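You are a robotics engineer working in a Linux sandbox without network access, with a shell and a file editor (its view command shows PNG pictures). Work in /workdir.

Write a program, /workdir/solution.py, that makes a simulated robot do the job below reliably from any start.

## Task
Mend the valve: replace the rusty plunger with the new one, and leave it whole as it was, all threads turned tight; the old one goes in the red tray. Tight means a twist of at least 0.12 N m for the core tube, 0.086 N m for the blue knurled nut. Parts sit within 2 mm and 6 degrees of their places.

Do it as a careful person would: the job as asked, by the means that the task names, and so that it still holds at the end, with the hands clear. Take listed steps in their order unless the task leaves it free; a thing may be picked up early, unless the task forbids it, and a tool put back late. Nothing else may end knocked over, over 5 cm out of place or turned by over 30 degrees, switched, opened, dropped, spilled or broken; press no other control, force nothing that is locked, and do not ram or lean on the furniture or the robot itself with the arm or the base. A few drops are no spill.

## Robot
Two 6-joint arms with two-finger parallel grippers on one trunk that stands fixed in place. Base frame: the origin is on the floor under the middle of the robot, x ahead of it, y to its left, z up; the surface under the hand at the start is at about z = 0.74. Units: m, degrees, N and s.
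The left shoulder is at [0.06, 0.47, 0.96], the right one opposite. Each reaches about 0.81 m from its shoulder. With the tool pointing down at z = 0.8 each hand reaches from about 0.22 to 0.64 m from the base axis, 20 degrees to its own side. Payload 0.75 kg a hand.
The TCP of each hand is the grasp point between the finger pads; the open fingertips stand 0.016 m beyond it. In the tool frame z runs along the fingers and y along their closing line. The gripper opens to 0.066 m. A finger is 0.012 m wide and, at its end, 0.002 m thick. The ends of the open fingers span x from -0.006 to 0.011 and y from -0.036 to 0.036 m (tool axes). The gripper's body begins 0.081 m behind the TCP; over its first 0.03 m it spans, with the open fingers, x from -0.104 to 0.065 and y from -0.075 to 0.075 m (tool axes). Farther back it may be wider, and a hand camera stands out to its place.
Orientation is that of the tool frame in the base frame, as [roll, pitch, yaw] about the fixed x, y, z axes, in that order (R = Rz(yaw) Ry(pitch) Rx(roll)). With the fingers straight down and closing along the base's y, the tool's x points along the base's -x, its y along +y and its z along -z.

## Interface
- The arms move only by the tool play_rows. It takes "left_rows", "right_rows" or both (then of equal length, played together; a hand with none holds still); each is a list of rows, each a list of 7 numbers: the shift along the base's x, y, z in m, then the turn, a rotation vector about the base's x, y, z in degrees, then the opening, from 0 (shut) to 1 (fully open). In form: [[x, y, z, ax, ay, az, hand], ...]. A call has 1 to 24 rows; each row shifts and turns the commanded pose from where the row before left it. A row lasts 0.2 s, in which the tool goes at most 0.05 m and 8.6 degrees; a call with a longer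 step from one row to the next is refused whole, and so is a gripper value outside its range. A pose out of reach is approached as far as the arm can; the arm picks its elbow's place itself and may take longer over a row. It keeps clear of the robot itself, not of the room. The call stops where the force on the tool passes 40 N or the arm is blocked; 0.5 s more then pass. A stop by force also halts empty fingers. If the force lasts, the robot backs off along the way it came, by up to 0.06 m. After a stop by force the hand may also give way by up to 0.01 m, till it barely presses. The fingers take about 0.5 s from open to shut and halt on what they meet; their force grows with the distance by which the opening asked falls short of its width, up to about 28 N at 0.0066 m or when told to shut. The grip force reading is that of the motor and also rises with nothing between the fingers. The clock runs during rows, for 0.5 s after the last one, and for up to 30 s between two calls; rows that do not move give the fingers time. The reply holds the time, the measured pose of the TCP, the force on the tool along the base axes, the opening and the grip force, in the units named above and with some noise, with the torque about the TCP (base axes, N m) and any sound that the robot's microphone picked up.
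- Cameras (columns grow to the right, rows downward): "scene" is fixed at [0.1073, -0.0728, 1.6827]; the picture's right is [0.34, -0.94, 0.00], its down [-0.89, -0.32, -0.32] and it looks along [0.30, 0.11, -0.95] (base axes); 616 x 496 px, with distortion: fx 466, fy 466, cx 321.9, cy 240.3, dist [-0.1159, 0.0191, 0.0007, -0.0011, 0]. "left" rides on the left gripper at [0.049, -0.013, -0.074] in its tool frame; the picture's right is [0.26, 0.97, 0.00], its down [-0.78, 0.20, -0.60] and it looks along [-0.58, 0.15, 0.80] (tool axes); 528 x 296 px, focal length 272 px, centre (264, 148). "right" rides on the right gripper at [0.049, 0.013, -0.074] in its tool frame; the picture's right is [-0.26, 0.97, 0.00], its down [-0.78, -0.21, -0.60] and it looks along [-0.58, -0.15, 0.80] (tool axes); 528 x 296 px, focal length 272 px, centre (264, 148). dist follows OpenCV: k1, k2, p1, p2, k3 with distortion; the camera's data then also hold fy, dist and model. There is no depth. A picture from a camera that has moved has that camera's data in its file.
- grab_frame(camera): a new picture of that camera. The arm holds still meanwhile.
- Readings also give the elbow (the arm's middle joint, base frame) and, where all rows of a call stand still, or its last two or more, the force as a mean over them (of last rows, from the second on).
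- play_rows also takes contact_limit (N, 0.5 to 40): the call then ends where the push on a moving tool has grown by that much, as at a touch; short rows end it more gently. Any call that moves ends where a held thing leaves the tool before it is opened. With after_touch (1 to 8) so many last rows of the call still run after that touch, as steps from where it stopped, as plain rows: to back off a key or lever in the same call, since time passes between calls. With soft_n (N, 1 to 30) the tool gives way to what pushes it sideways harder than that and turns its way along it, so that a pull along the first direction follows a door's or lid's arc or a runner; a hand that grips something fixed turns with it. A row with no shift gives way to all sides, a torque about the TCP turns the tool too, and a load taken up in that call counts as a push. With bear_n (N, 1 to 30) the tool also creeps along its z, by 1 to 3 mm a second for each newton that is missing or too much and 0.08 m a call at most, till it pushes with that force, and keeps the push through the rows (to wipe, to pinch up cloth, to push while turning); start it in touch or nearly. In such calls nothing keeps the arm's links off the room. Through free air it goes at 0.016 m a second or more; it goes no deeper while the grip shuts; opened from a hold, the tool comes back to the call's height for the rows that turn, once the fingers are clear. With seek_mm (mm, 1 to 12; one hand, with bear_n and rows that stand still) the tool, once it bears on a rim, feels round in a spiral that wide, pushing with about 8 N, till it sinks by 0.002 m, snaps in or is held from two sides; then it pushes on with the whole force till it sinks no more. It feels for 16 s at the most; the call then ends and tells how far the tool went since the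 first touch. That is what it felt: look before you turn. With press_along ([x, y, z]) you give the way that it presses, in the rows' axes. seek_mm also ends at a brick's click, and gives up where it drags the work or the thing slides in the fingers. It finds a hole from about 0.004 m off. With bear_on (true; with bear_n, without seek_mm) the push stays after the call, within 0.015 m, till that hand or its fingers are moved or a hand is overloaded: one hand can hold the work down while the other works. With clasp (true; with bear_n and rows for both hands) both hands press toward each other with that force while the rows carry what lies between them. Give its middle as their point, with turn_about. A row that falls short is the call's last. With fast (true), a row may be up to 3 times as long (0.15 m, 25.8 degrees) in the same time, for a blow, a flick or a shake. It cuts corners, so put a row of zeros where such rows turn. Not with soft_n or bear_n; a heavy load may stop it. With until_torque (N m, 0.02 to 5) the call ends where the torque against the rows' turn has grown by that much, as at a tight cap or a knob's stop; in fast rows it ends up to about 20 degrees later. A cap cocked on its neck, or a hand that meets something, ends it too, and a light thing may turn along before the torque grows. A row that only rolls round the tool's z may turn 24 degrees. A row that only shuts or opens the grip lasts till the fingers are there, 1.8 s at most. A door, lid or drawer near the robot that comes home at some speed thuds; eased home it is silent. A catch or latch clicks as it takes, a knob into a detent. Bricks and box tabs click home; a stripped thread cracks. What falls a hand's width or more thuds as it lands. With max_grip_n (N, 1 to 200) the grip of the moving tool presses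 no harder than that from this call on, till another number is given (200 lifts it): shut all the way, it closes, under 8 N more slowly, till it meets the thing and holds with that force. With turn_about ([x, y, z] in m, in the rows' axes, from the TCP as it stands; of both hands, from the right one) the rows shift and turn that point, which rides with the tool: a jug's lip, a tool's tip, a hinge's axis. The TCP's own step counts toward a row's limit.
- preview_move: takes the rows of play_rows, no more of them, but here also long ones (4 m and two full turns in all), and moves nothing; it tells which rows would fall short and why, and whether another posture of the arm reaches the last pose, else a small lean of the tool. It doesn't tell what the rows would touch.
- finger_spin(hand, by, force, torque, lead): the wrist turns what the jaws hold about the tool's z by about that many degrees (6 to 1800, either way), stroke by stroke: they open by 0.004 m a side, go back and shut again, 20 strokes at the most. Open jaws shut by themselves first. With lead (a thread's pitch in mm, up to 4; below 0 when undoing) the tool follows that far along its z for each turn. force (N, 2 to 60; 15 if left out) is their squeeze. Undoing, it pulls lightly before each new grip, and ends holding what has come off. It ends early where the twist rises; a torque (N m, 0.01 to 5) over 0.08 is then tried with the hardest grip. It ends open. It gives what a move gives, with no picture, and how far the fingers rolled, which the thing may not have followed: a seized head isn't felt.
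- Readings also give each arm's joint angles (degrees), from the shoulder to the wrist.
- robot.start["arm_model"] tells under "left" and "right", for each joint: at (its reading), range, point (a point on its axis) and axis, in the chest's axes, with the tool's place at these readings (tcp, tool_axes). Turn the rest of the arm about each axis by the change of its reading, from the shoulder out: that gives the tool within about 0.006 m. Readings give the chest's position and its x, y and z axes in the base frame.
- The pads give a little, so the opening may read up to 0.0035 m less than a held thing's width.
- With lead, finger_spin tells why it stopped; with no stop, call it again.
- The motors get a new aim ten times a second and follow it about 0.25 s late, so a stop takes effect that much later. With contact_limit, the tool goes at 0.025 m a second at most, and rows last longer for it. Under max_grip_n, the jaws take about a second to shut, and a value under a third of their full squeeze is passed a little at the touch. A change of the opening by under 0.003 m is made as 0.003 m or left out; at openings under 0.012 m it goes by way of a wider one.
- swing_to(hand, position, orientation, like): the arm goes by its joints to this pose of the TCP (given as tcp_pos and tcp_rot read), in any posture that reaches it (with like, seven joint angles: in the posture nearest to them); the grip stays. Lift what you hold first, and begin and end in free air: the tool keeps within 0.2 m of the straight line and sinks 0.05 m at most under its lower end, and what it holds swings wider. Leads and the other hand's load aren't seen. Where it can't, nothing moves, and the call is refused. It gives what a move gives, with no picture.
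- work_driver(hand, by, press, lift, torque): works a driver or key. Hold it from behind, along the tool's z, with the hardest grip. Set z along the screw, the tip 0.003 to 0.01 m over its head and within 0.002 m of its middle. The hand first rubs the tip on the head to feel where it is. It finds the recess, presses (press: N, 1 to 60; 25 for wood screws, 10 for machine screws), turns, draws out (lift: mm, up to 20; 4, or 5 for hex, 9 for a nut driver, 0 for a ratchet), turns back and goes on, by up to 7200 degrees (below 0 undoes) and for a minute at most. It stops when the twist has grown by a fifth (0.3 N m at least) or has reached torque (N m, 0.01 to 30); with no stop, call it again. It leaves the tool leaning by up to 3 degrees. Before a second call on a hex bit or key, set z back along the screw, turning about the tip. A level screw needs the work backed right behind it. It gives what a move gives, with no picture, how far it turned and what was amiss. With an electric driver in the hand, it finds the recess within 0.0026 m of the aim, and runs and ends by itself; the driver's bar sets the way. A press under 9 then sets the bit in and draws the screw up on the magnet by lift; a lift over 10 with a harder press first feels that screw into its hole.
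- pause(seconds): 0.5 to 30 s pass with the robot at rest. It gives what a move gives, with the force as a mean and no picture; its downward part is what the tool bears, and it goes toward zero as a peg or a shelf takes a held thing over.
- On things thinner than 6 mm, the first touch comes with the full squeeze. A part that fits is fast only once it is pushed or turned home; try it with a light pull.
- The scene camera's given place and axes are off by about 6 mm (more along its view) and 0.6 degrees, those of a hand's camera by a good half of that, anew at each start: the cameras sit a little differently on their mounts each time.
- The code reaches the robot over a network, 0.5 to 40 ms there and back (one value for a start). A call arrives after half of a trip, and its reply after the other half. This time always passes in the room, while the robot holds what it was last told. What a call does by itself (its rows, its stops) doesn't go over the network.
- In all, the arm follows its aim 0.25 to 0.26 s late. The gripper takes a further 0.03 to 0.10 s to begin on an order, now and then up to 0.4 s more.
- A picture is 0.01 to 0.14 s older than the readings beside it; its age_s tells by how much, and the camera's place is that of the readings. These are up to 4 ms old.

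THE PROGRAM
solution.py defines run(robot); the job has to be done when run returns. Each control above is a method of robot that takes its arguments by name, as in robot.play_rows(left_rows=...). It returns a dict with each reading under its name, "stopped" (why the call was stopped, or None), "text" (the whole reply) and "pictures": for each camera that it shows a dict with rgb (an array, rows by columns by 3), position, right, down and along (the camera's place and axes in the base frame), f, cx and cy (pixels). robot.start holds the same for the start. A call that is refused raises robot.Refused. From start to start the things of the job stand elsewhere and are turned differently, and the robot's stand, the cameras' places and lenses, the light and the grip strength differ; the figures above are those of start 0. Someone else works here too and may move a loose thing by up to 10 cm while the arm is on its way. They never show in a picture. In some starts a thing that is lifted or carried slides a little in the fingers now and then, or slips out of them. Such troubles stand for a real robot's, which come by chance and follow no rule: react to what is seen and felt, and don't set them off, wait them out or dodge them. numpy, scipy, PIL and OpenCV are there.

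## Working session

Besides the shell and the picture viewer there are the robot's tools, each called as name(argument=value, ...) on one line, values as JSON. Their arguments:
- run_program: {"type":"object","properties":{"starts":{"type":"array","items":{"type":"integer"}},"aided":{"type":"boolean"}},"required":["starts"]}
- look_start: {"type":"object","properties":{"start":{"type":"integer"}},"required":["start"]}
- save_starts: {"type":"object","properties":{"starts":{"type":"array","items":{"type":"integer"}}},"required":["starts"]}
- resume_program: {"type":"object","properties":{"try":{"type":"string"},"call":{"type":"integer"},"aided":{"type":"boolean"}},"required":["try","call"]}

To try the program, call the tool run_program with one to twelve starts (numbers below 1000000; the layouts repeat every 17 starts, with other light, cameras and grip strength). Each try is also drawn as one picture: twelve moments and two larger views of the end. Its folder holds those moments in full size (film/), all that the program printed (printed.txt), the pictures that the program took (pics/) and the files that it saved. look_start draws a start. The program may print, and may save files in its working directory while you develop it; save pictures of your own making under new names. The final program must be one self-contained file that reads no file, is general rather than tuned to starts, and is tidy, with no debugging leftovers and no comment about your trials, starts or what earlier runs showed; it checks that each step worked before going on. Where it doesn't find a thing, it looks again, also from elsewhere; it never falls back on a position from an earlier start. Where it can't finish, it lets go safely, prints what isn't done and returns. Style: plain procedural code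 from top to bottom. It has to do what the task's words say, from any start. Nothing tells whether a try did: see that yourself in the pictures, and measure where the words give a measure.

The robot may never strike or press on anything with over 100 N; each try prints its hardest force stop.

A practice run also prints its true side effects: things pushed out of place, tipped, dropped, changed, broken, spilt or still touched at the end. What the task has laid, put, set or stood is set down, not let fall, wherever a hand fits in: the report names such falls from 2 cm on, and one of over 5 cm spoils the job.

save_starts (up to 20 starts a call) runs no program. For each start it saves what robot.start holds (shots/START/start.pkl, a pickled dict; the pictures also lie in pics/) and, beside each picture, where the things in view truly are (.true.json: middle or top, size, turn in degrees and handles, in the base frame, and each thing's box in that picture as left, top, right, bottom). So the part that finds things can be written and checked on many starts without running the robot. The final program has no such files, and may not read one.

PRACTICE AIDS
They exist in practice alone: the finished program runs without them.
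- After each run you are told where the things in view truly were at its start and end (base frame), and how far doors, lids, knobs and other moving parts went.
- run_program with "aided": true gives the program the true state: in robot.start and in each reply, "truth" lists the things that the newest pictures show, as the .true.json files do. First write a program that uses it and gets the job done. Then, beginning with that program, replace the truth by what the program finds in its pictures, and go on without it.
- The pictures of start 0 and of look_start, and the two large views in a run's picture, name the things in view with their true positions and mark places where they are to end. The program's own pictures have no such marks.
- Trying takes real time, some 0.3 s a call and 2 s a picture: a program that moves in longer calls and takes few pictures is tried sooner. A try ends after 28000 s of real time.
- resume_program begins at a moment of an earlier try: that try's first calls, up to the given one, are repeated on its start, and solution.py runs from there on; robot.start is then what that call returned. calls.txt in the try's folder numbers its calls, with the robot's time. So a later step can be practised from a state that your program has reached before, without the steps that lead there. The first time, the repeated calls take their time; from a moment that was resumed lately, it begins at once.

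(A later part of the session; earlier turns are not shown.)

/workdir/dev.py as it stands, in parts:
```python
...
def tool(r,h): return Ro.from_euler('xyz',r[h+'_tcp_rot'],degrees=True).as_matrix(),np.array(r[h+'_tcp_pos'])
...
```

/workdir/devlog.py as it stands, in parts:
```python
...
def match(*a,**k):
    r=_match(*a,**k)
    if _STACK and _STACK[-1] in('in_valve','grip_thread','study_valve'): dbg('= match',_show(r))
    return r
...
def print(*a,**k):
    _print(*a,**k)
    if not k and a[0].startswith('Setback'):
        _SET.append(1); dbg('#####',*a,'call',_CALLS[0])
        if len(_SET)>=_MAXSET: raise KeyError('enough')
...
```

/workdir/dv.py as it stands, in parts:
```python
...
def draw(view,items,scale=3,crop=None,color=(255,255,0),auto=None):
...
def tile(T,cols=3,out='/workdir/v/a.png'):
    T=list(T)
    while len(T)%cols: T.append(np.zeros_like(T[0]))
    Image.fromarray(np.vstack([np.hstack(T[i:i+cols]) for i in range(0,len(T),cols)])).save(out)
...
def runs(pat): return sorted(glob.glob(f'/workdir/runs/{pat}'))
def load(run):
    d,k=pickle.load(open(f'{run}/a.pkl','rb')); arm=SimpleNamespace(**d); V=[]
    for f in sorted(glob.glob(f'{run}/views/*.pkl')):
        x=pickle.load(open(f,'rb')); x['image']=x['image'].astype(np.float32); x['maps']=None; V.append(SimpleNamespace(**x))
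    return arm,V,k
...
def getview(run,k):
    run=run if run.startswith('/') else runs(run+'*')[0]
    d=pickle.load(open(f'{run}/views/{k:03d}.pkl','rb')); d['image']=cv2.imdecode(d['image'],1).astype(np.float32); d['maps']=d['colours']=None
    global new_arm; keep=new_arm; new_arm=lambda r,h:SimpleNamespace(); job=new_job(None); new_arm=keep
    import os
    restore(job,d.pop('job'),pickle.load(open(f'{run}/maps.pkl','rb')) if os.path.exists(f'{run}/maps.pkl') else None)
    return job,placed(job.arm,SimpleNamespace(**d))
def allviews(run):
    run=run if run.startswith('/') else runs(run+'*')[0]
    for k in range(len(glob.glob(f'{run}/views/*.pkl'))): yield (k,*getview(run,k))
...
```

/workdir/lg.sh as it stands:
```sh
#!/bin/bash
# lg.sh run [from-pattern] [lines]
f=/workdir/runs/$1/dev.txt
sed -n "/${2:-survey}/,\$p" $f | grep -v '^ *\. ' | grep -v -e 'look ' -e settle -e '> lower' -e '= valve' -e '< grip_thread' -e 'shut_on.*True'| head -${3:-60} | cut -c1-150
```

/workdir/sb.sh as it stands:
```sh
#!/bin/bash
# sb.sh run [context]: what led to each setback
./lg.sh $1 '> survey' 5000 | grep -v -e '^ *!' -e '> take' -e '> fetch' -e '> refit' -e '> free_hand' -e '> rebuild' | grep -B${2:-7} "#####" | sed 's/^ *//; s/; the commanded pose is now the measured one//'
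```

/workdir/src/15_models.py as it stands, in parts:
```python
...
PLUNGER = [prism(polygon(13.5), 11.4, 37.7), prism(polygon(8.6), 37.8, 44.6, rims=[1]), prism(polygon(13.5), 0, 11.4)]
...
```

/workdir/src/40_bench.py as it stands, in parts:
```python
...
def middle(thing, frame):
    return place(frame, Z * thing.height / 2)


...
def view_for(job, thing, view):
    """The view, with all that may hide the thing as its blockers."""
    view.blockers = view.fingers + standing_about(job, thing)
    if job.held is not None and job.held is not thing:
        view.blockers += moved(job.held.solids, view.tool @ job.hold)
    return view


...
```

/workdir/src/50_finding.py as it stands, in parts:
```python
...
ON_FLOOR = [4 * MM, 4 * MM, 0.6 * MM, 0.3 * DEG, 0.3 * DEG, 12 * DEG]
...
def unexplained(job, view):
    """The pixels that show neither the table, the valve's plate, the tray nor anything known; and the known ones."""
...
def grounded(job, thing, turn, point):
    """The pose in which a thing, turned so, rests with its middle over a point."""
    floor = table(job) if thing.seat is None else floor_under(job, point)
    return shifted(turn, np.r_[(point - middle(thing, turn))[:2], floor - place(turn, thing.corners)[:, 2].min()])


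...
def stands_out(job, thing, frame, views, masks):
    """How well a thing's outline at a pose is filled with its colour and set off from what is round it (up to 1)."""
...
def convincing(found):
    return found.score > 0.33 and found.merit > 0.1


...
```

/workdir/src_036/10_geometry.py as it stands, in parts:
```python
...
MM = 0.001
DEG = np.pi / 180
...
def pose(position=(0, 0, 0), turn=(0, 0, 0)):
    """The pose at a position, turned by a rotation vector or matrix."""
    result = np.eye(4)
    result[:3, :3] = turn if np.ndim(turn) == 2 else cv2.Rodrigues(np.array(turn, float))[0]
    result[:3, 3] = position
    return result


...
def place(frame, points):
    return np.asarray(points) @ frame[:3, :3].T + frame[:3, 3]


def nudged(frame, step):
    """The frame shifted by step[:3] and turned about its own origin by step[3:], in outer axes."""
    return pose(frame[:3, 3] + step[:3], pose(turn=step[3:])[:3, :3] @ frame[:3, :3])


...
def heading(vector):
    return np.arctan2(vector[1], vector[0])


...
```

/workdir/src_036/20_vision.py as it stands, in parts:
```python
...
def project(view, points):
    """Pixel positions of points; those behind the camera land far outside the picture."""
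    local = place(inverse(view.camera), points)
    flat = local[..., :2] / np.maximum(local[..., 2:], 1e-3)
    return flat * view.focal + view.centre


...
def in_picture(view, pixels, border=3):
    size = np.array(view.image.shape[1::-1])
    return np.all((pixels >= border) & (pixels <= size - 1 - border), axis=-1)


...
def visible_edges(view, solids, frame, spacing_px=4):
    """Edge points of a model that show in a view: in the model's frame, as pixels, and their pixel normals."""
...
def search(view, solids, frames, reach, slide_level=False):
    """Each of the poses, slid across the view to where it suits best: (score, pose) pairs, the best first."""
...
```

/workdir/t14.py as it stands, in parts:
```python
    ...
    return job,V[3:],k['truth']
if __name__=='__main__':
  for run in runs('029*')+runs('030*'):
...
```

View /workdir/v/a.png

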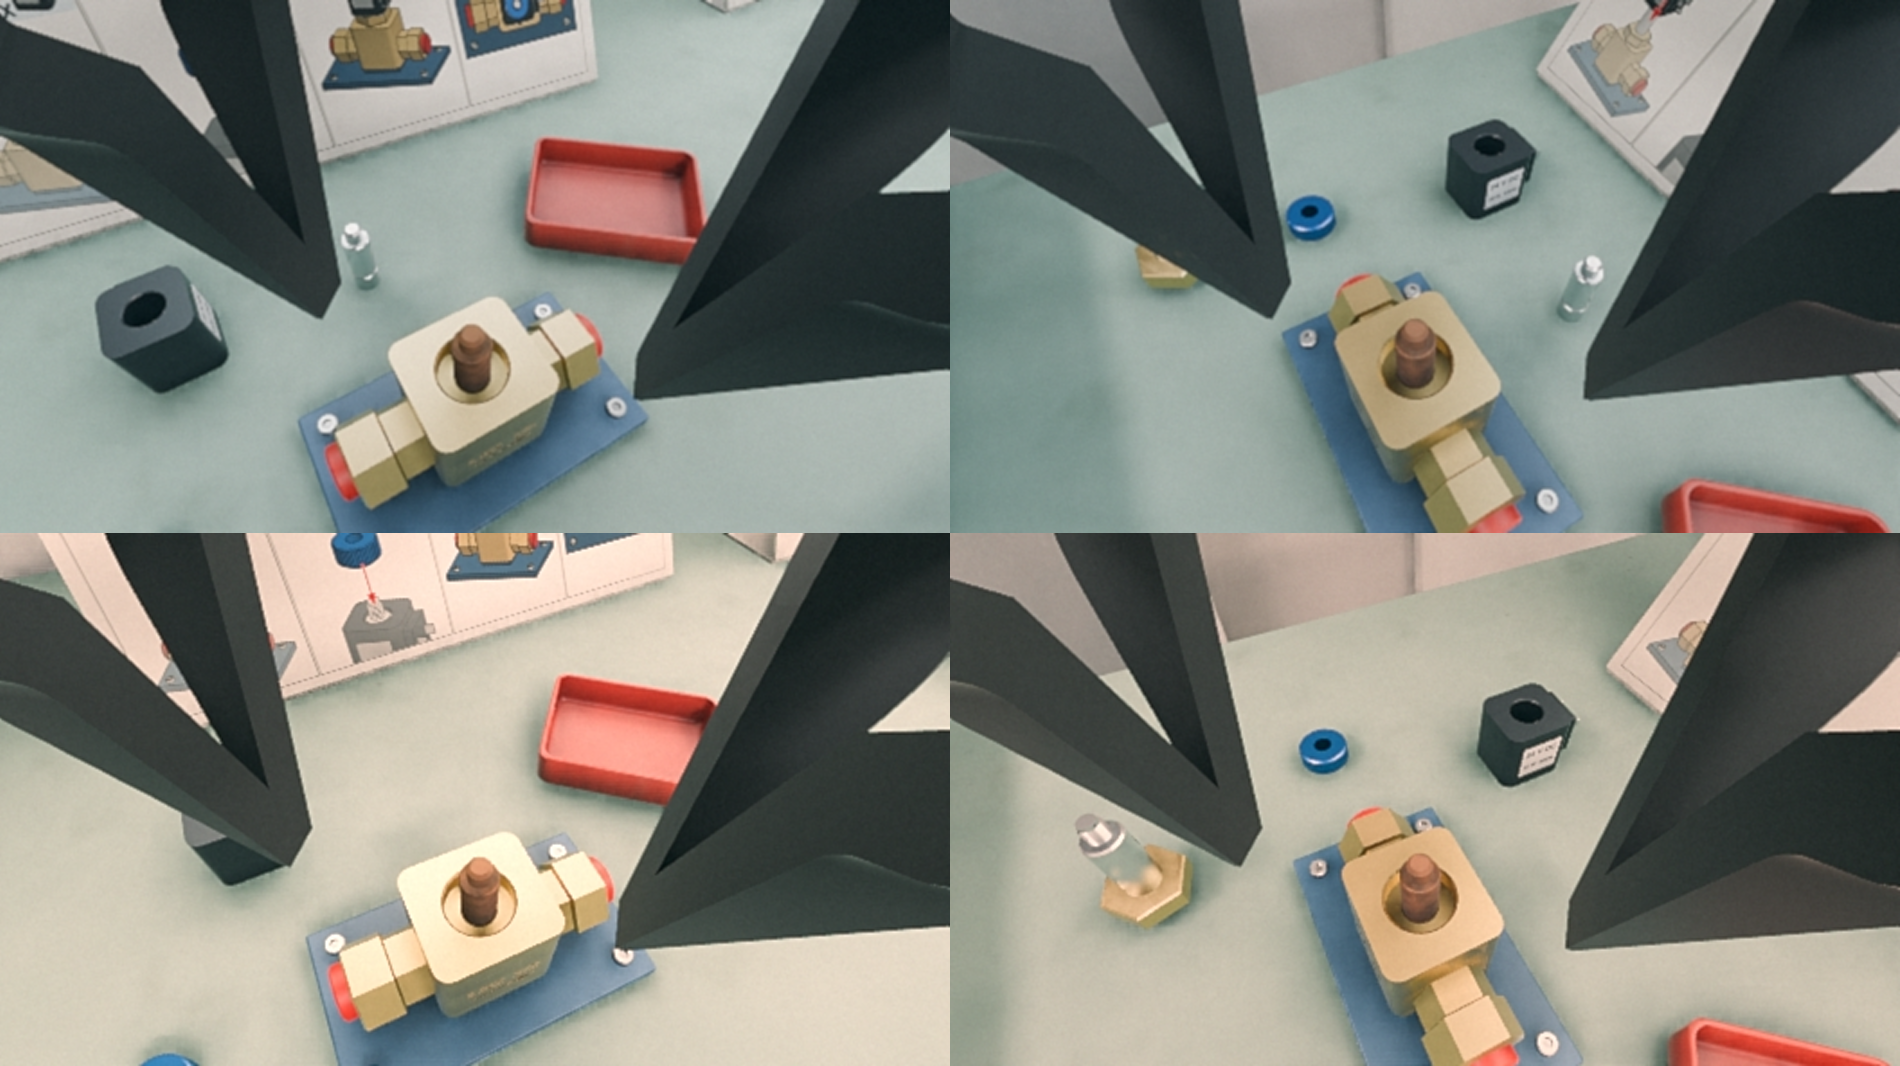

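```bash
cd /workdir; cat > t33.py <<'E'
import re,glob,numpy as np
np.set_printoptions(suppress=True,precision=1,linewidth=200)
for f in sorted(glob.glob('runs/03[5-9]_start*/dev.txt')):
    L=open(f).read().split('\n')
    try:
        i=next(k for k,l in enumerate(L) if '> unscrew core tube' in l)
        j=next(k for k in range(i,len(L)) if 'comes_off  -> True' in L[k])
        g=max(k for k in range(i,j) if '< grip_thread' in L[k])
    except StopIteration: continue
    P=lambda l:np.array([float(x) for x in re.search(r'\[([^\]]*)\]',l).group(1).split()])
    c=P(L[g])
    tl=lambda l:re.search(r'tilt (\[[^\]]*\])',l).group(1)
    s='\n'.join(L[j:j+120]); lost=('missed the spring' in s) or ("spring isn't" in s)
    n=sum('< grip_thread' in l for l in L[i:j])
    print(f[5:16].ljust(12),n,P(L[j-2])-c,P(L[j-1])-c,P(L[j+1])-c,tl(L[j+1]),'LOST' if lost else '')
E
python t33.py
```

```text
Traceback (most recent call last):
  File "/workdir/t33.py", line 15, in <module>
    print(f[5:16].ljust(12),n,P(L[j-2])-c,P(L[j-1])-c,P(L[j+1])-c,tl(L[j+1]),'LOST' if lost else '')
                                                                  ~~^^^^^^^^
  File "/workdir/t33.py", line 12, in <lambda>
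    tl=lambda l:re.search(r'tilt (\[[^\]]*\])',l).group(1)
                ^^^^^^^^^^^^^^^^^^^^^^^^^^^^^^^^^^^^^^^
AttributeError: 'NoneType' object has no attribute 'group'
```

```bash
cd /workdir; sed -i 's/03\[5-9\]/03[6-9]/' t33.py; python t33.py
```

```text
036_start0/  1 [-0.2 -0.5 27. ] [-0.4  0.  32.3] [-0.6 -0.4 49.6] [-4.   1.6] 
036_start10  4 [-0.3 -0.5 26.2] [-0.3 -0.9 32.8] [ 0.8 -2.4 81. ] [-0.7 -0.5] 
036_start11  4 [-0.6 -0.4 26. ] [-1.4  0.3 31.1] [-1.6  0.1 77.6] [-0.8  1. ] 
036_start12  4 [ 0.1  0.2 26.6] [-0.6  0.3 32.4] [ 0.5 -0.3 81.1] [-0.9 -0.1] 
036_start13  4 [-0.5  0.8 27.1] [-1.5  0.9 31.8] [-1.6  1.2 78.5] [-0.1  0.6] 
036_start15  4 [-0.2  0.1 25.6] [-1.3  1.1 30.4] [-2.8  2.2 76.1] [0.6 0.5] 
036_start16  4 [-0.4 -0.2 25.3] [-1.6  0.2 30. ] [-2.4  0.8 77.5] [0.1 0.7] 
036_start2/  4 [-0.2 -0.2 27.1] [-1.  -1.5 37.7] [-0.3 -3.  87.7] [-1.  -0.7] LOST
036_start4/  4 [-0.1  0.4 26.6] [-0.7  0.8 34.8] [-0.3  0.5 84.4] [-0.8 -0.4] 
036_start6/  5 [-0.6 -0.5 25.2] [-0.9 -0.6 29.3] [ 0.5 -2.1 78.9] [-0.6  0.2] 
036_start8/  5 [-0.7  1.  26.3] [-0.8  0.7 34.2] [-0.1  0.1 81.3] [-0.5  1. ] 
037_start0/  4 [-0.2 -1.4 27.6] [ 0.  -2.2 35.3] [ 2.6 -5.3 85.5] [-0.7 -0.6] 
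037_start11  4 [-0.2 -0.1 27.9] [-1.3  0.3 31.2] [-1.2 -1.4 80.4] [-1.3  1. ] 
037_start12  4 [ 0.6 -1.4 27.1] [ 1.4 -2.7 36.9] [ 4.7 -5.4 86.5] [-0.9 -1.1] 
037_start16  4 [ 0.  -0.6 26.3] [-0.9 -0.6 30.8] [-1.  -0.7 79.9] [-0.7  0.8] 
037_start18  4 [-0.1  0.  26.3] [-0.2 -0.5 38. ] [ 2.1 -3.1 87.9] [-0.9 -0.5] LOST
037_start22  4 [-0.5 -0.3 26.1] [-0.9 -0.2 35.1] [-0.9 -0.4 82.7] [-0.6  0.5] 
037_start24  4 [-0.1  1.2 24. ] [-0.9  1.8 26.6] [-1.1  1.8 73.1] [-0.5  0.7] 
037_start26  5 [-1.4  0.5 27.2] [-1.8  1.  31.6] [-3.   2.  72.8] [ 1.1 -0.8] 
037_start27  4 [ 0.2  0.3 26.9] [ 0.5 -0.3 34.4] [ 2.  -1.7 84. ] [-0.9 -0.4] LOST
037_start29  4 [ 0.  -0.8 26.4] [ 0.2 -1.1 34.7] [ 0.5 -1.5 82.5] [-0.7 -0.3] 
037_start50  4 [-0.3 -1.1 25.7] [-1.5 -0.2 29.5] [-2.2  0.6 76.4] [0.5 0.4] 
037_start9/  4 [-0.7 -0.2 28.5] [ 0.1 -1.9 40.5] [-0.5 -1.6 78.9] [ 1.7 -3. ] 
```

```bash
cd /workdir; ./sb.sh 037_start11 6 | cut -c1-150; echo ==========;  ./lg.sh 037_start16 '> fetch new plunger' 110 | grep -v -e '^ *!' | sed 's/^ *//' | cut -c1-140
```

```text
< lower 0.007855
= convincing fit 0.80 m0.71 n80 <[465.  -63.  744.8] z[ -1   1 100] y54> -> True
= best_hold new plunger 0 -> (0.0428, <[ 3.6  0.  40. ] z[   0    0 -100] y135>)
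> grasp new plunger <[ 3.6  0.  40. ] z[   0    0 -100] y135> call 423
= convincing fit 0.37 m0.15 n87 <[475.6  85.6 740.1] z[  0   0 100] y-4> -> True
= convincing fit 0.34 m0.10 n113 <[476.9  88.5 740.1] z[  0   0 100] y-5> -> False
##### Setback: the new plunger is not where it was call 435
--
< examine True
< recognise True
= best_hold new plunger 0 -> (0.04169, <[ 3.6  0.  40. ] z[   0    0 -100] y135>)
> grasp new plunger <[ 3.6  0.  40. ] z[   0    0 -100] y135> call 460
= convincing fit 0.34 m0.13 n87 <[476.4  85.1 739.9] z[  0   0 100] y0> -> True
= convincing fit 0.37 m0.10 n112 <[476.9  89.1 739.9] z[  0   0 100] y-1> -> False
##### Setback: the new plunger is not where it was call 468
==========
> fetch new plunger 0 call 405
> shift new plunger call 405
= best_hold new plunger -> (9.031, <[-18.9   0.   31.4] z[ 77   0 -64] y0>)
= best_hold new plunger -> (0.9157, <[33.1  0.   7.2] z[-98   0  18] y0>)
> take new plunger <[33.1  0.   7.2] z[-98   0  18] y0> call 405
> grasp new plunger <[33.1  0.   7.2] z[-98   0  18] y0> call 405
= convincing fit 0.44 m0.28 n37 <[378.  198.5 747.5] z[71 71  0] y-128> -> True
= convincing fit 0.41 m0.26 n47 <[381.1 200.4 747.9] z[69 73  0] y-116> -> True
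< lower 0.0003576
< grasp <[32.9  2.1  7.5] z[-98   0  18] y0>
> park  call 425
= hold new plunger True <[29.7 -0.4  6.2] z[-98   0  18] y-0> chg [-3.2 -0.4 -1.3  0.  -0.2  0. ]
= is_clear  -> True
> put_down <[295.3  27.  747.6] z[-26 -97   0] y-105> call 430
< lower 0.008188
= convincing fit 0.42 m0.25 n113 <[292.6  27.1 747.3] z[-24 -97   0] y-60> -> True
> examine new plunger call 448
= leads new plunger -> fit 0.39 m0.29 n212 <[292.   26.4 747.1] z[-26 -97   0] y78>
= convincing fit 0.39 m0.29 n212 <[292.   26.4 747.1] z[-26 -97   0] y78> -> True
< examine True
> shift new plunger call 463
= best_hold new plunger -> (49.91, <[-20.6   0.   29.4] z[ 82   0 -57] y0>)
= best_hold new plunger -> (1.486, <[-24.4   0.    2.3] z[94  0 34] y180>)
> take new plunger <[-24.4   0.    2.3] z[94  0 34] y180> call 463
> grasp new plunger <[-24.4   0.    2.3] z[94  0 34] y180> call 463
= convincing fit 0.40 m0.21 n71 <[288.5  26.8 747. ] z[-18 -98   0] y84> -> True
= convincing fit 0.38 m0.09 n105 <[288.7  27.3 746.7] z[-19 -98   0] y83> -> False
##### Setback: the new plunger is not where it was call 472
> free_hand  call 472
> rebuild  call 473
> refit new plunger call 473
> hunt new plunger call 473
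> recognise new plunger call 485
= leads new plunger -> fit 0.54 m0.45 n185 <[295.2  25.8 747.4] z[-25 -97   0] y72> | fit 0.16 m0.05 n82 <[172.2 203.3 747.4] z[-26  96   0]
> examine new plunger call 485
= leads new plunger -> fit 0.53 m0.42 n214 <[295.   25.8 746.5] z[-24 -97   0] y76> | fit 0.18 m0.02 n233 <[301.5  26.3 740.9] z[  0   0 100
= convincing fit 0.53 m0.42 n214 <[295.   25.8 746.5] z[-24 -97   0] y76> -> True
< examine True
< recognise True
> fetch new plunger 0 call 497
> shift new plunger call 497
= best_hold new plunger -> (49.72, <[-20.6   0.   29.4] z[ 82   0 -57] y0>)
= best_hold new plunger -> (1.116, <[-25.9   0.    7.2] z[98  0 18] y180>)
> take new plunger <[-25.9   0.    7.2] z[98  0 18] y180> call 497
> grasp new plunger <[-25.9   0.    7.2] z[98  0 18] y180> call 497
= convincing fit 0.39 m0.19 n75 <[288.   27.2 746.4] z[-16 -99   0] y81> -> True
= convincing fit 0.53 m0.42 n110 <[296.1  25.8 746.5] z[-25 -97   0] y78> -> True
< lower -2.556e-05
< grasp <[-25.5  -0.9   6.7] z[99  0 17] y180>
> park  call 518
= hold new plunger True <[-24.8  -0.2   5.2] z[98  0 17] y-180> chg [ 0.8 -0.2 -1.5  0.  -0.3 -0. ]
= is_clear  -> True
> put_down <[305.3  21.2 747.6] z[-71 -71   0] y-135> call 522
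< lower 0.006766
= convincing fit 0.46 m0.33 n115 <[306.5  18.7 747.9] z[-71 -70   1] y-72> -> True
> examine new plunger call 544
= leads new plunger -> fit 0.46 m0.36 n204 <[305.9  19.6 746.7] z[-70 -71   0] y44> | fit 0.00 m-0.00 n4 <[ 449.  -229.   785.4] z[   0    0
= convincing fit 0.46 m0.36 n204 <[305.9  19.6 746.7] z[-70 -71   0] y44> -> True
< examine True
> shift new plunger call 560
= best_hold new plunger -> (29.3, <[-20.6   0.   29.4] z[ 82   0 -57] y0>)
= best_hold new plunger -> (1.866, <[-24.4   0.    2.2] z[94  0 35] y180>)
> take new plunger <[-24.4   0.    2.2] z[94  0 35] y180> call 560
> grasp new plunger <[-24.4   0.    2.2] z[94  0 35] y180> call 560
= convincing fit 0.49 m0.38 n71 <[305.   21.  746.5] z[-69 -72   0] y45> -> True
= convincing fit 0.47 m0.32 n103 <[307.1  19.2 746.3] z[-71 -71  -1] y44> -> True
< lower 0.0001209
< grasp <[-24.7  -1.    2.2] z[94  0 35] y180>
> park  call 581
= hold new plunger True <[-24.6  -0.2   2.6] z[94  0 34] y180> chg [ 0.1 -0.2  0.4 -0.   0.3  0. ]
= is_clear  -> True
> put_down <[300.7  24.7 747.6] z[-50 -87   0] y-120> call 585
< lower 0.005075
= convincing fit 0.44 m0.30 n110 <[301.2  22.1 747.2] z[-52 -85   1] y-102> -> True
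> examine new plunger call 607
= leads new plunger -> fit 0.53 m0.42 n211 <[300.5  22.7 746.7] z[-52 -85  -1] y59> | fit 0.15 m0.03 n201 <[305.6  23.5 785.3] z[   0    0 -
= convincing fit 0.53 m0.42 n211 <[300.5  22.7 746.7] z[-52 -85  -1] y59> -> True
< examine True
> shift new plunger call 623
= best_hold new plunger -> (33.72, <[-20.6   0.   29.4] z[ 82   0 -57] y0>)
= best_hold new plunger -> (1.46, <[-24.4   0.    2.2] z[94  0 35] y180>)
> take new plunger <[-24.4   0.    2.2] z[94  0 35] y180> call 623
> grasp new plunger <[-24.4   0.    2.2] z[94  0 35] y180> call 623
= convincing fit 0.38 m0.18 n71 <[294.6  26.3 746.6] z[-44 -90  -1] y64> -> True
= convincing fit 0.37 m0.13 n103 <[294.6  26.4 746.3] z[-42 -91  -1] y66> -> True
< lower 0.0002889
< grasp <[-23.7  -1.1   2.4] z[94  0 35] y180>
> park  call 643
= hold new plunger True <[-23.3  -0.2   1.5] z[93  0 36] y-180> chg [ 0.4 -0.2 -0.9  0.1 -0.8 -0. ]
= is_clear  -> True
> put_down <[300.7  24.7 747.6] z[-50 -87   0] y-120> call 647
< lower 0.006235
= convincing fit 0.52 m0.39 n113 <[301.3  23.4 746.7] z[-51 -86   1] y-119> -> True
> examine new plunger call 670
= leads new plunger -> fit 0.45 m0.35 n213 <[298.4  25.3 747.3] z[-48 -88   0] y54> | fit 0.01 m-0.00 n4 <[ 447.9 -230.7  785.4] z[   0    0
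= convincing fit 0.45 m0.35 n213 <[298.4  25.3 747.3] z[-48 -88   0] y54> -> True
< examine True
> shift new plunger call 686
= best_hold new plunger -> (35.23, <[-20.6   0.   29.4] z[ 82   0 -57] y0>)
= best_hold new plunger -> (0.9268, <[-24.4   0.    2.3] z[94  0 34] y180>)
> take new plunger <[-24.4   0.    2.3] z[94  0 34] y180> call 686
> grasp new plunger <[-24.4   0.    2.3] z[94  0 34] y180> call 686
= convincing fit 0.42 m0.21 n73 <[294.7  27.  747.2] z[-47 -89   0] y55> -> True
= convincing fit 0.49 m0.38 n103 <[301.2  23.6 747.2] z[-53 -85   0] y28> -> True
```

```bash
cd /workdir; cat > t34.py <<'E'
from dv import *
import sys
T=[]
for run,n in (('037_start11',6),('037_start16',12),('037_start50',6)):
  c=0
  for k,job,v in allviews(run):
    if 'grasp' in v.stack and job.old.pose is not None and job.new.pose is not None and not job.new.seated and job.held is None:
        view_for(job,job.new,v)
        f=match(v,PLUNGER,[job.new.pose],15,ON_FLOOR)
        t=draw(v,[(PLUNGER,f.pose)],scale=4,auto=(320,320),color=(255,0,0))
        cv2.putText(t,'%s %d %.2f'%(run[9:],k,f.score),(5,20),0,.6,(0,0,0),2); T.append(t); c+=1
        if c==n: break
tile(T,6)
E
python t34.py
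```

```text
(no output)
```

View /workdir/v/a.png

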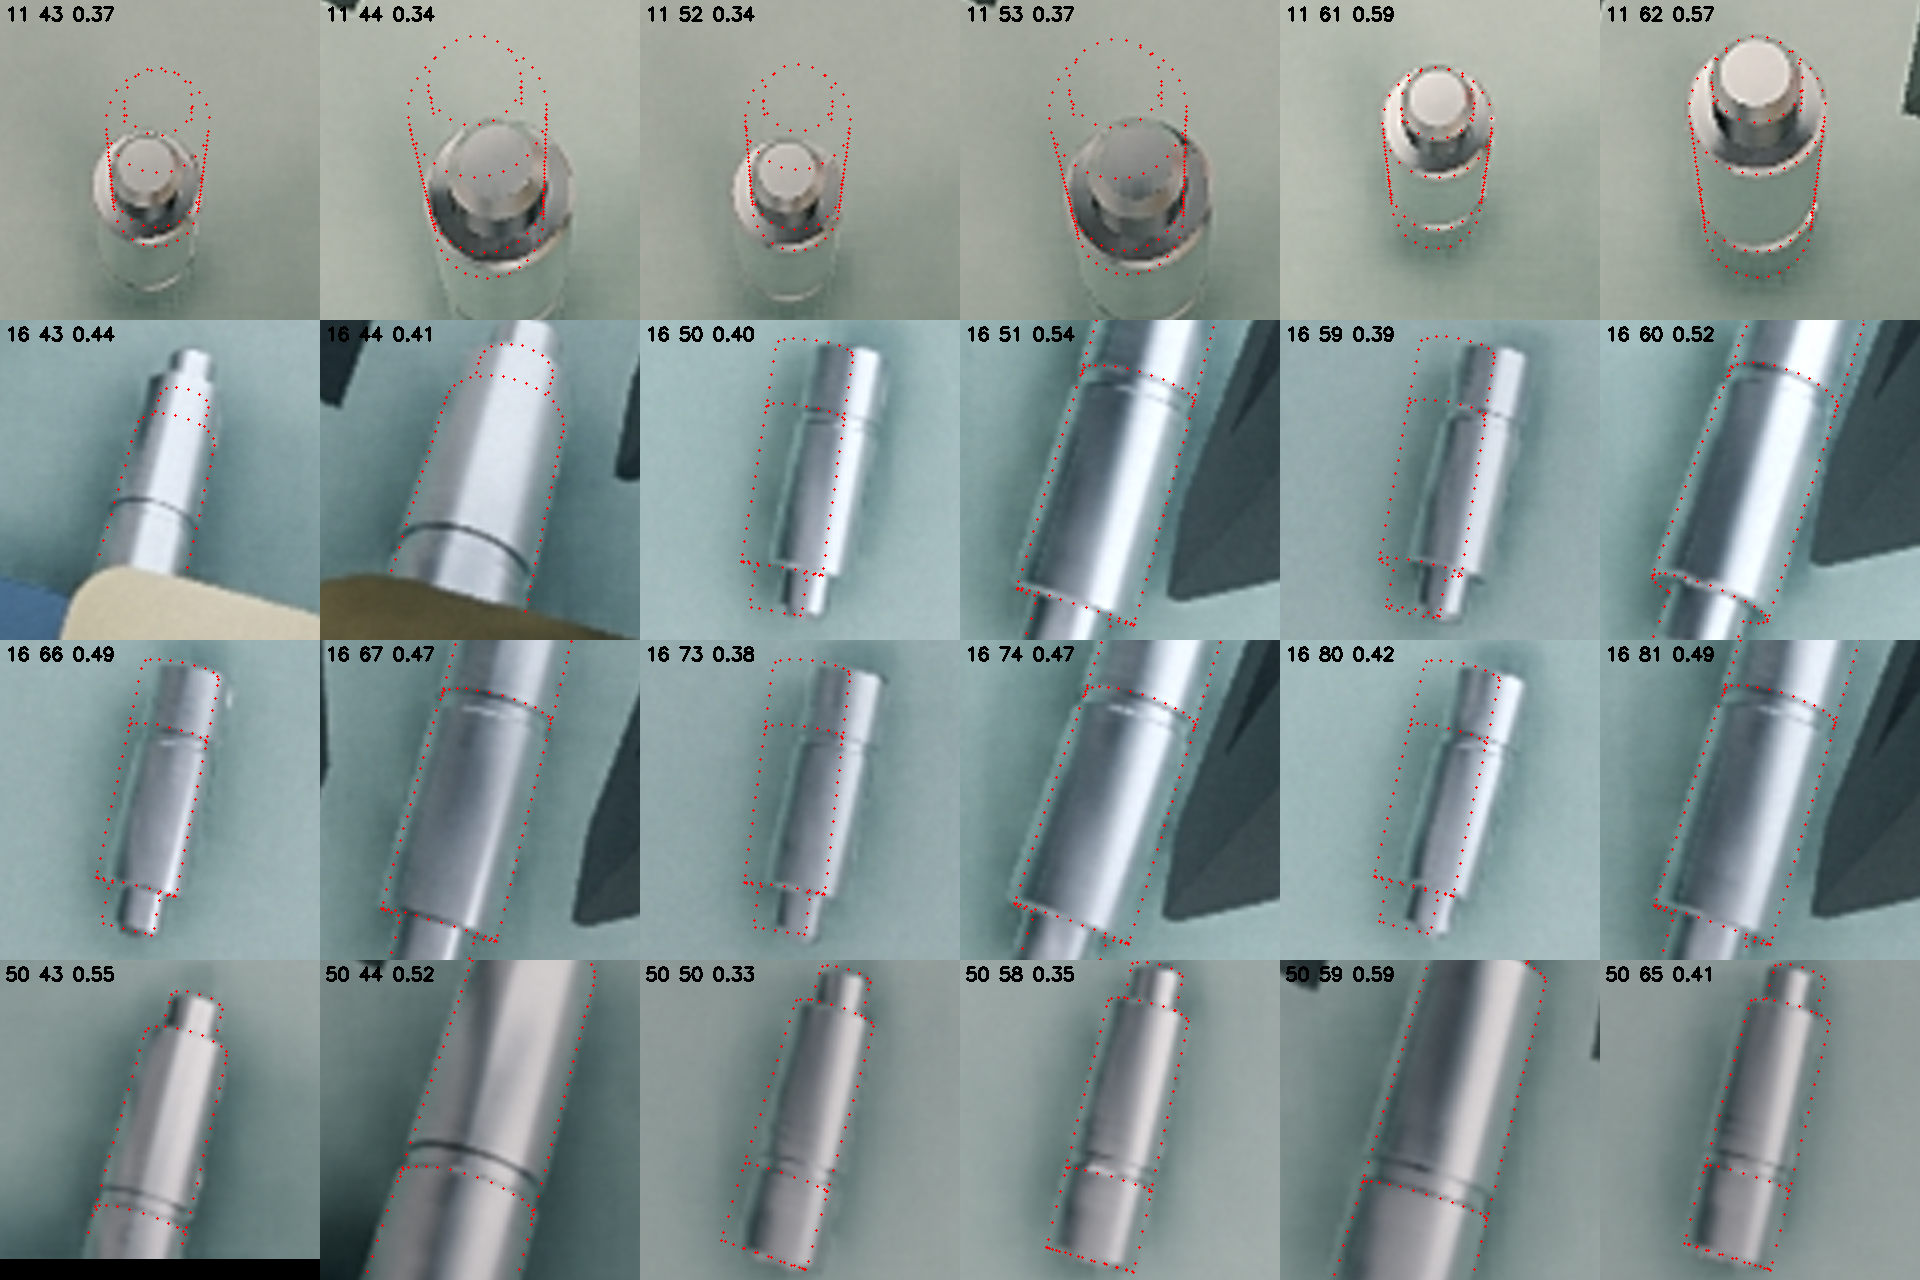

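```bash
cd /workdir; cat > mkcases.py <<'E'
# cases: (run,k,name,true pose in my frame) for free-standing things seen in close views
from dv import *
NAMES={'new plunger':'new','rusty plunger':'old','core tube':'tube','black coil':'coil','blue knurled nut':'nut','plunger spring':'spring'}
out=[]
for run in runs('03[6-9]_*')+runs('04*'):
    try: job0,v0=getview(run,14)
    except Exception: continue
    t=v0.truth['core tube']; tv=pose([*t['centre'][:2],0.74],Z*t['yaw']*DEG)
    d=(heading(job0.valve[:3,0])-t['yaw']*DEG+np.pi/4)%(np.pi/2)-np.pi/4
    A=pose(job0.valve[:3,3],Z*d)@pose(-tv[:3,3])
    for k,job,v in allviews(run):
        if k<14 or not ({'grasp','put_down','examine'}&set(v.stack)) or job.held is not None: continue
        for n,a in NAMES.items():
            t=v.truth.get(n); th=getattr(job,a)
            if t is None or th.seated or t['foot_top_z'][0]>0.75: continue
            c=place(A,np.array(t['centre'])); p=project(v,c)
            if np.linalg.norm(c-v.tool[:3,3])<0.16 and in_picture(v,p,25) and np.linalg.norm(p-[264,130])<110:
                out.append((run,k,a,c,t['yaw']*DEG+d,t['tilt']))
pickle.dump(out,open('/tmp/cases.pkl','wb'))
import collections; print(collections.Counter((c[2],round(c[5]/45)*45) for c in out))
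E
python mkcases.py; python - <<'E'
import pickle
C=pickle.load(open('/tmp/cases.pkl','rb'))
print([(c[0][-10:],c[1],round(c[4]*57.3),c[5]) for c in C if c[2]=='new' and c[5]>45][:40])
E
```

```text
Counter({('new', 90): 211, ('nut', 0): 167, ('new', 0): 89, ('coil', 0): 85, ('tube', 0): 76, ('spring', 0): 53, ('nut', 180): 27, ('old', 0): 19})
[('36_start12', 40, -89, 90), ('36_start12', 41, -89, 90), ('36_start16', 40, -45, 90), ('36_start16', 41, -45, 90), ('36_start16', 42, -45, 90), ('36_start16', 43, -45, 90), ('36_start16', 44, -45, 90), ('36_start16', 45, -45, 90), ('36_start16', 46, -45, 90), ('36_start16', 47, -45, 90), ('36_start16', 49, -180, 90), ('36_start16', 56, -180, 90), ('36_start16', 63, -180, 90), ('36_start16', 64, -180, 90), ('37_start12', 14, -89, 90), ('37_start12', 15, -89, 90), ('37_start12', 16, -89, 90), ('37_start12', 43, -89, 90), ('37_start12', 44, -89, 90), ('37_start16', 14, -45, 90), ('37_start16', 15, -45, 90), ('37_start16', 16, -45, 90), ('37_start16', 35, -45, 90), ('37_start16', 43, -45, 90), ('37_start16', 44, -45, 90), ('37_start16', 46, 166, 90), ('37_start16', 47, 166, 90), ('37_start16', 48, 166, 90), ('37_start16', 49, 166, 90), ('37_start16', 50, 166, 90), ('37_start16', 51, 166, 90), ('37_start16', 56, 166, 90), ('37_start16', 57, 166, 90), ('37_start16', 58, 166, 90), ('37_start16', 59, 166, 90), ('37_start16', 60, 166, 90), ('37_start16', 62, 135, 90), ('37_start16', 63, 135, 90), ('37_start16', 64, 135, 90), ('37_start16', 65, 135, 90)]
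```

```bash
cd /workdir; cat > t35.py <<'E'
import dv; from dv import *
import sys,collections
C=pickle.load(open('/tmp/cases.pkl','rb'))
def cases(name,tilt,n):
    L=[c for c in C if c[2]==name and abs(c[5]-tilt)<20]; L=L[::max(1,len(L)//n)]; out=[]
    for run,k,a,c,yaw,t in L:
        job,v=getview(run,k); th=getattr(job,a); view_for(job,th,v)
        turn=pose(turn=Z*yaw) if tilt==0 else pose(turn=Z*(yaw+np.pi/2))@pose(turn=Y*tilt*DEG)
        f=grounded(job,th,turn,c)
        if len(visible_edges(v,th.solids,f)[0])>40: out.append((run,k,job,v,th,f))
    return out
def test(L,fn,show=False):
    rng=np.random.default_rng(0); E=[];T=[];S=[]
    for run,k,job,v,th,f in L:
        g=nudged(f,np.r_[rng.normal(0,2.5*MM,2),0,0,0,rng.normal(0,3*DEG)]); v.maps=None
        r=fn(job,th,v,g); e=np.linalg.norm((middle(th,r.pose)-middle(th,f))[:2])*1e3; E.append(e); S.append((r.score,r.merit))
        if show and (e>3.2 or not convincing(r)):
            t=draw(v,[(th.solids,r.pose)],scale=3,auto=(240,300),color=(255,0,0)); cv2.putText(t,'%s %d %.0f %.2f %.2f'%(run[-2:],k,e,r.score,r.merit),(5,20),0,.55,(0,0,0),2); T.append(t)
    E=np.array(E);S=np.array(S); print('n',len(E),'med %.1f'%np.median(E),'>3.2:',(E>3.2).sum(),'>5:',(E>5).sum(),'score',np.percentile(S[:,0],[0,10,50]),'merit',np.percentile(S[:,1],[0,10,50]))
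    if T: tile(T[:24],8)
def old(job,th,v,g):
    r=match(v,th.solids,[g],15,ON_FLOOR); r.merit=r.score*stands_out(job,th,r.pose,[v],[unexplained(job,v)]); return r
if __name__=='__main__':
    for name,tilt in (('new',0),('new',90),('tube',0),('spring',0),('old',0),('nut',0),('coil',0)):
        L=cases(name,tilt,70 if name=='new' else 30); print(name,tilt)
        for es in (14,9,6):
            dv.EDGE_STEP=es; test(L,old)
E
time python t35.py
```

```text
new 0
n 87 med 0.8 >3.2: 5 >5: 5 score [0.23 0.48 0.61] merit [0.08 0.21 0.28]
n 87 med 0.7 >3.2: 4 >5: 4 score [0.29 0.57 0.68] merit [0.1  0.23 0.31]
n 87 med 0.7 >3.2: 7 >5: 6 score [0.34 0.6  0.71] merit [0.11 0.23 0.33]
new 90
n 71 med 2.2 >3.2: 17 >5: 14 score [0.27 0.33 0.44] merit [-0.02  0.14  0.34]
n 71 med 2.4 >3.2: 26 >5: 10 score [0.31 0.38 0.51] merit [0.03 0.18 0.37]
n 71 med 2.7 >3.2: 30 >5: 14 score [0.33 0.43 0.53] merit [0.03 0.19 0.39]
tube 0
n 37 med 0.8 >3.2: 1 >5: 0 score [0.47 0.55 0.67] merit [0.33 0.42 0.59]
n 37 med 0.9 >3.2: 1 >5: 0 score [0.54 0.6  0.72] merit [0.35 0.47 0.63]
n 37 med 0.9 >3.2: 1 >5: 0 score [0.57 0.63 0.74] merit [0.36 0.51 0.66]
spring 0
n 35 med 1.0 >3.2: 0 >5: 0 score [0.58 0.59 0.69] merit [0.43 0.49 0.55]
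n 35 med 1.0 >3.2: 0 >5: 0 score [0.6  0.64 0.7 ] merit [0.44 0.51 0.56]
n 35 med 1.1 >3.2: 0 >5: 0 score [0.59 0.65 0.71] merit [0.44 0.51 0.57]
old 0
n 19 med 1.2 >3.2: 2 >5: 1 score [0.51 0.63 0.69] merit [0.21 0.35 0.48]
n 19 med 1.2 >3.2: 1 >5: 1 score [0.7  0.71 0.75] merit [0.34 0.42 0.52]
n 19 med 1.2 >3.2: 1 >5: 1 score [0.73 0.74 0.79] merit [0.34 0.43 0.56]
nut 0
n 22 med 1.4 >3.2: 0 >5: 0 score [0.65 0.67 0.69] merit [0.6  0.62 0.66]
n 22 med 1.4 >3.2: 0 >5: 0 score [0.68 0.69 0.71] merit [0.62 0.63 0.68]
n 22 med 1.5 >3.2: 0 >5: 0 score [0.69 0.7  0.73] merit [0.63 0.64 0.69]
coil 0
n 43 med 4.0 >3.2: 28 >5: 9 score [0.48 0.5  0.6 ] merit [0.31 0.44 0.5 ]
n 43 med 4.0 >3.2: 28 >5: 9 score [0.51 0.54 0.63] merit [0.32 0.47 0.52]
n 43 med 4.0 >3.2: 28 >5: 8 score [0.53 0.56 0.65] merit [0.33 0.48 0.54]
real	1m36.979s
user	1m36.327s
sys	0m0.692s
```

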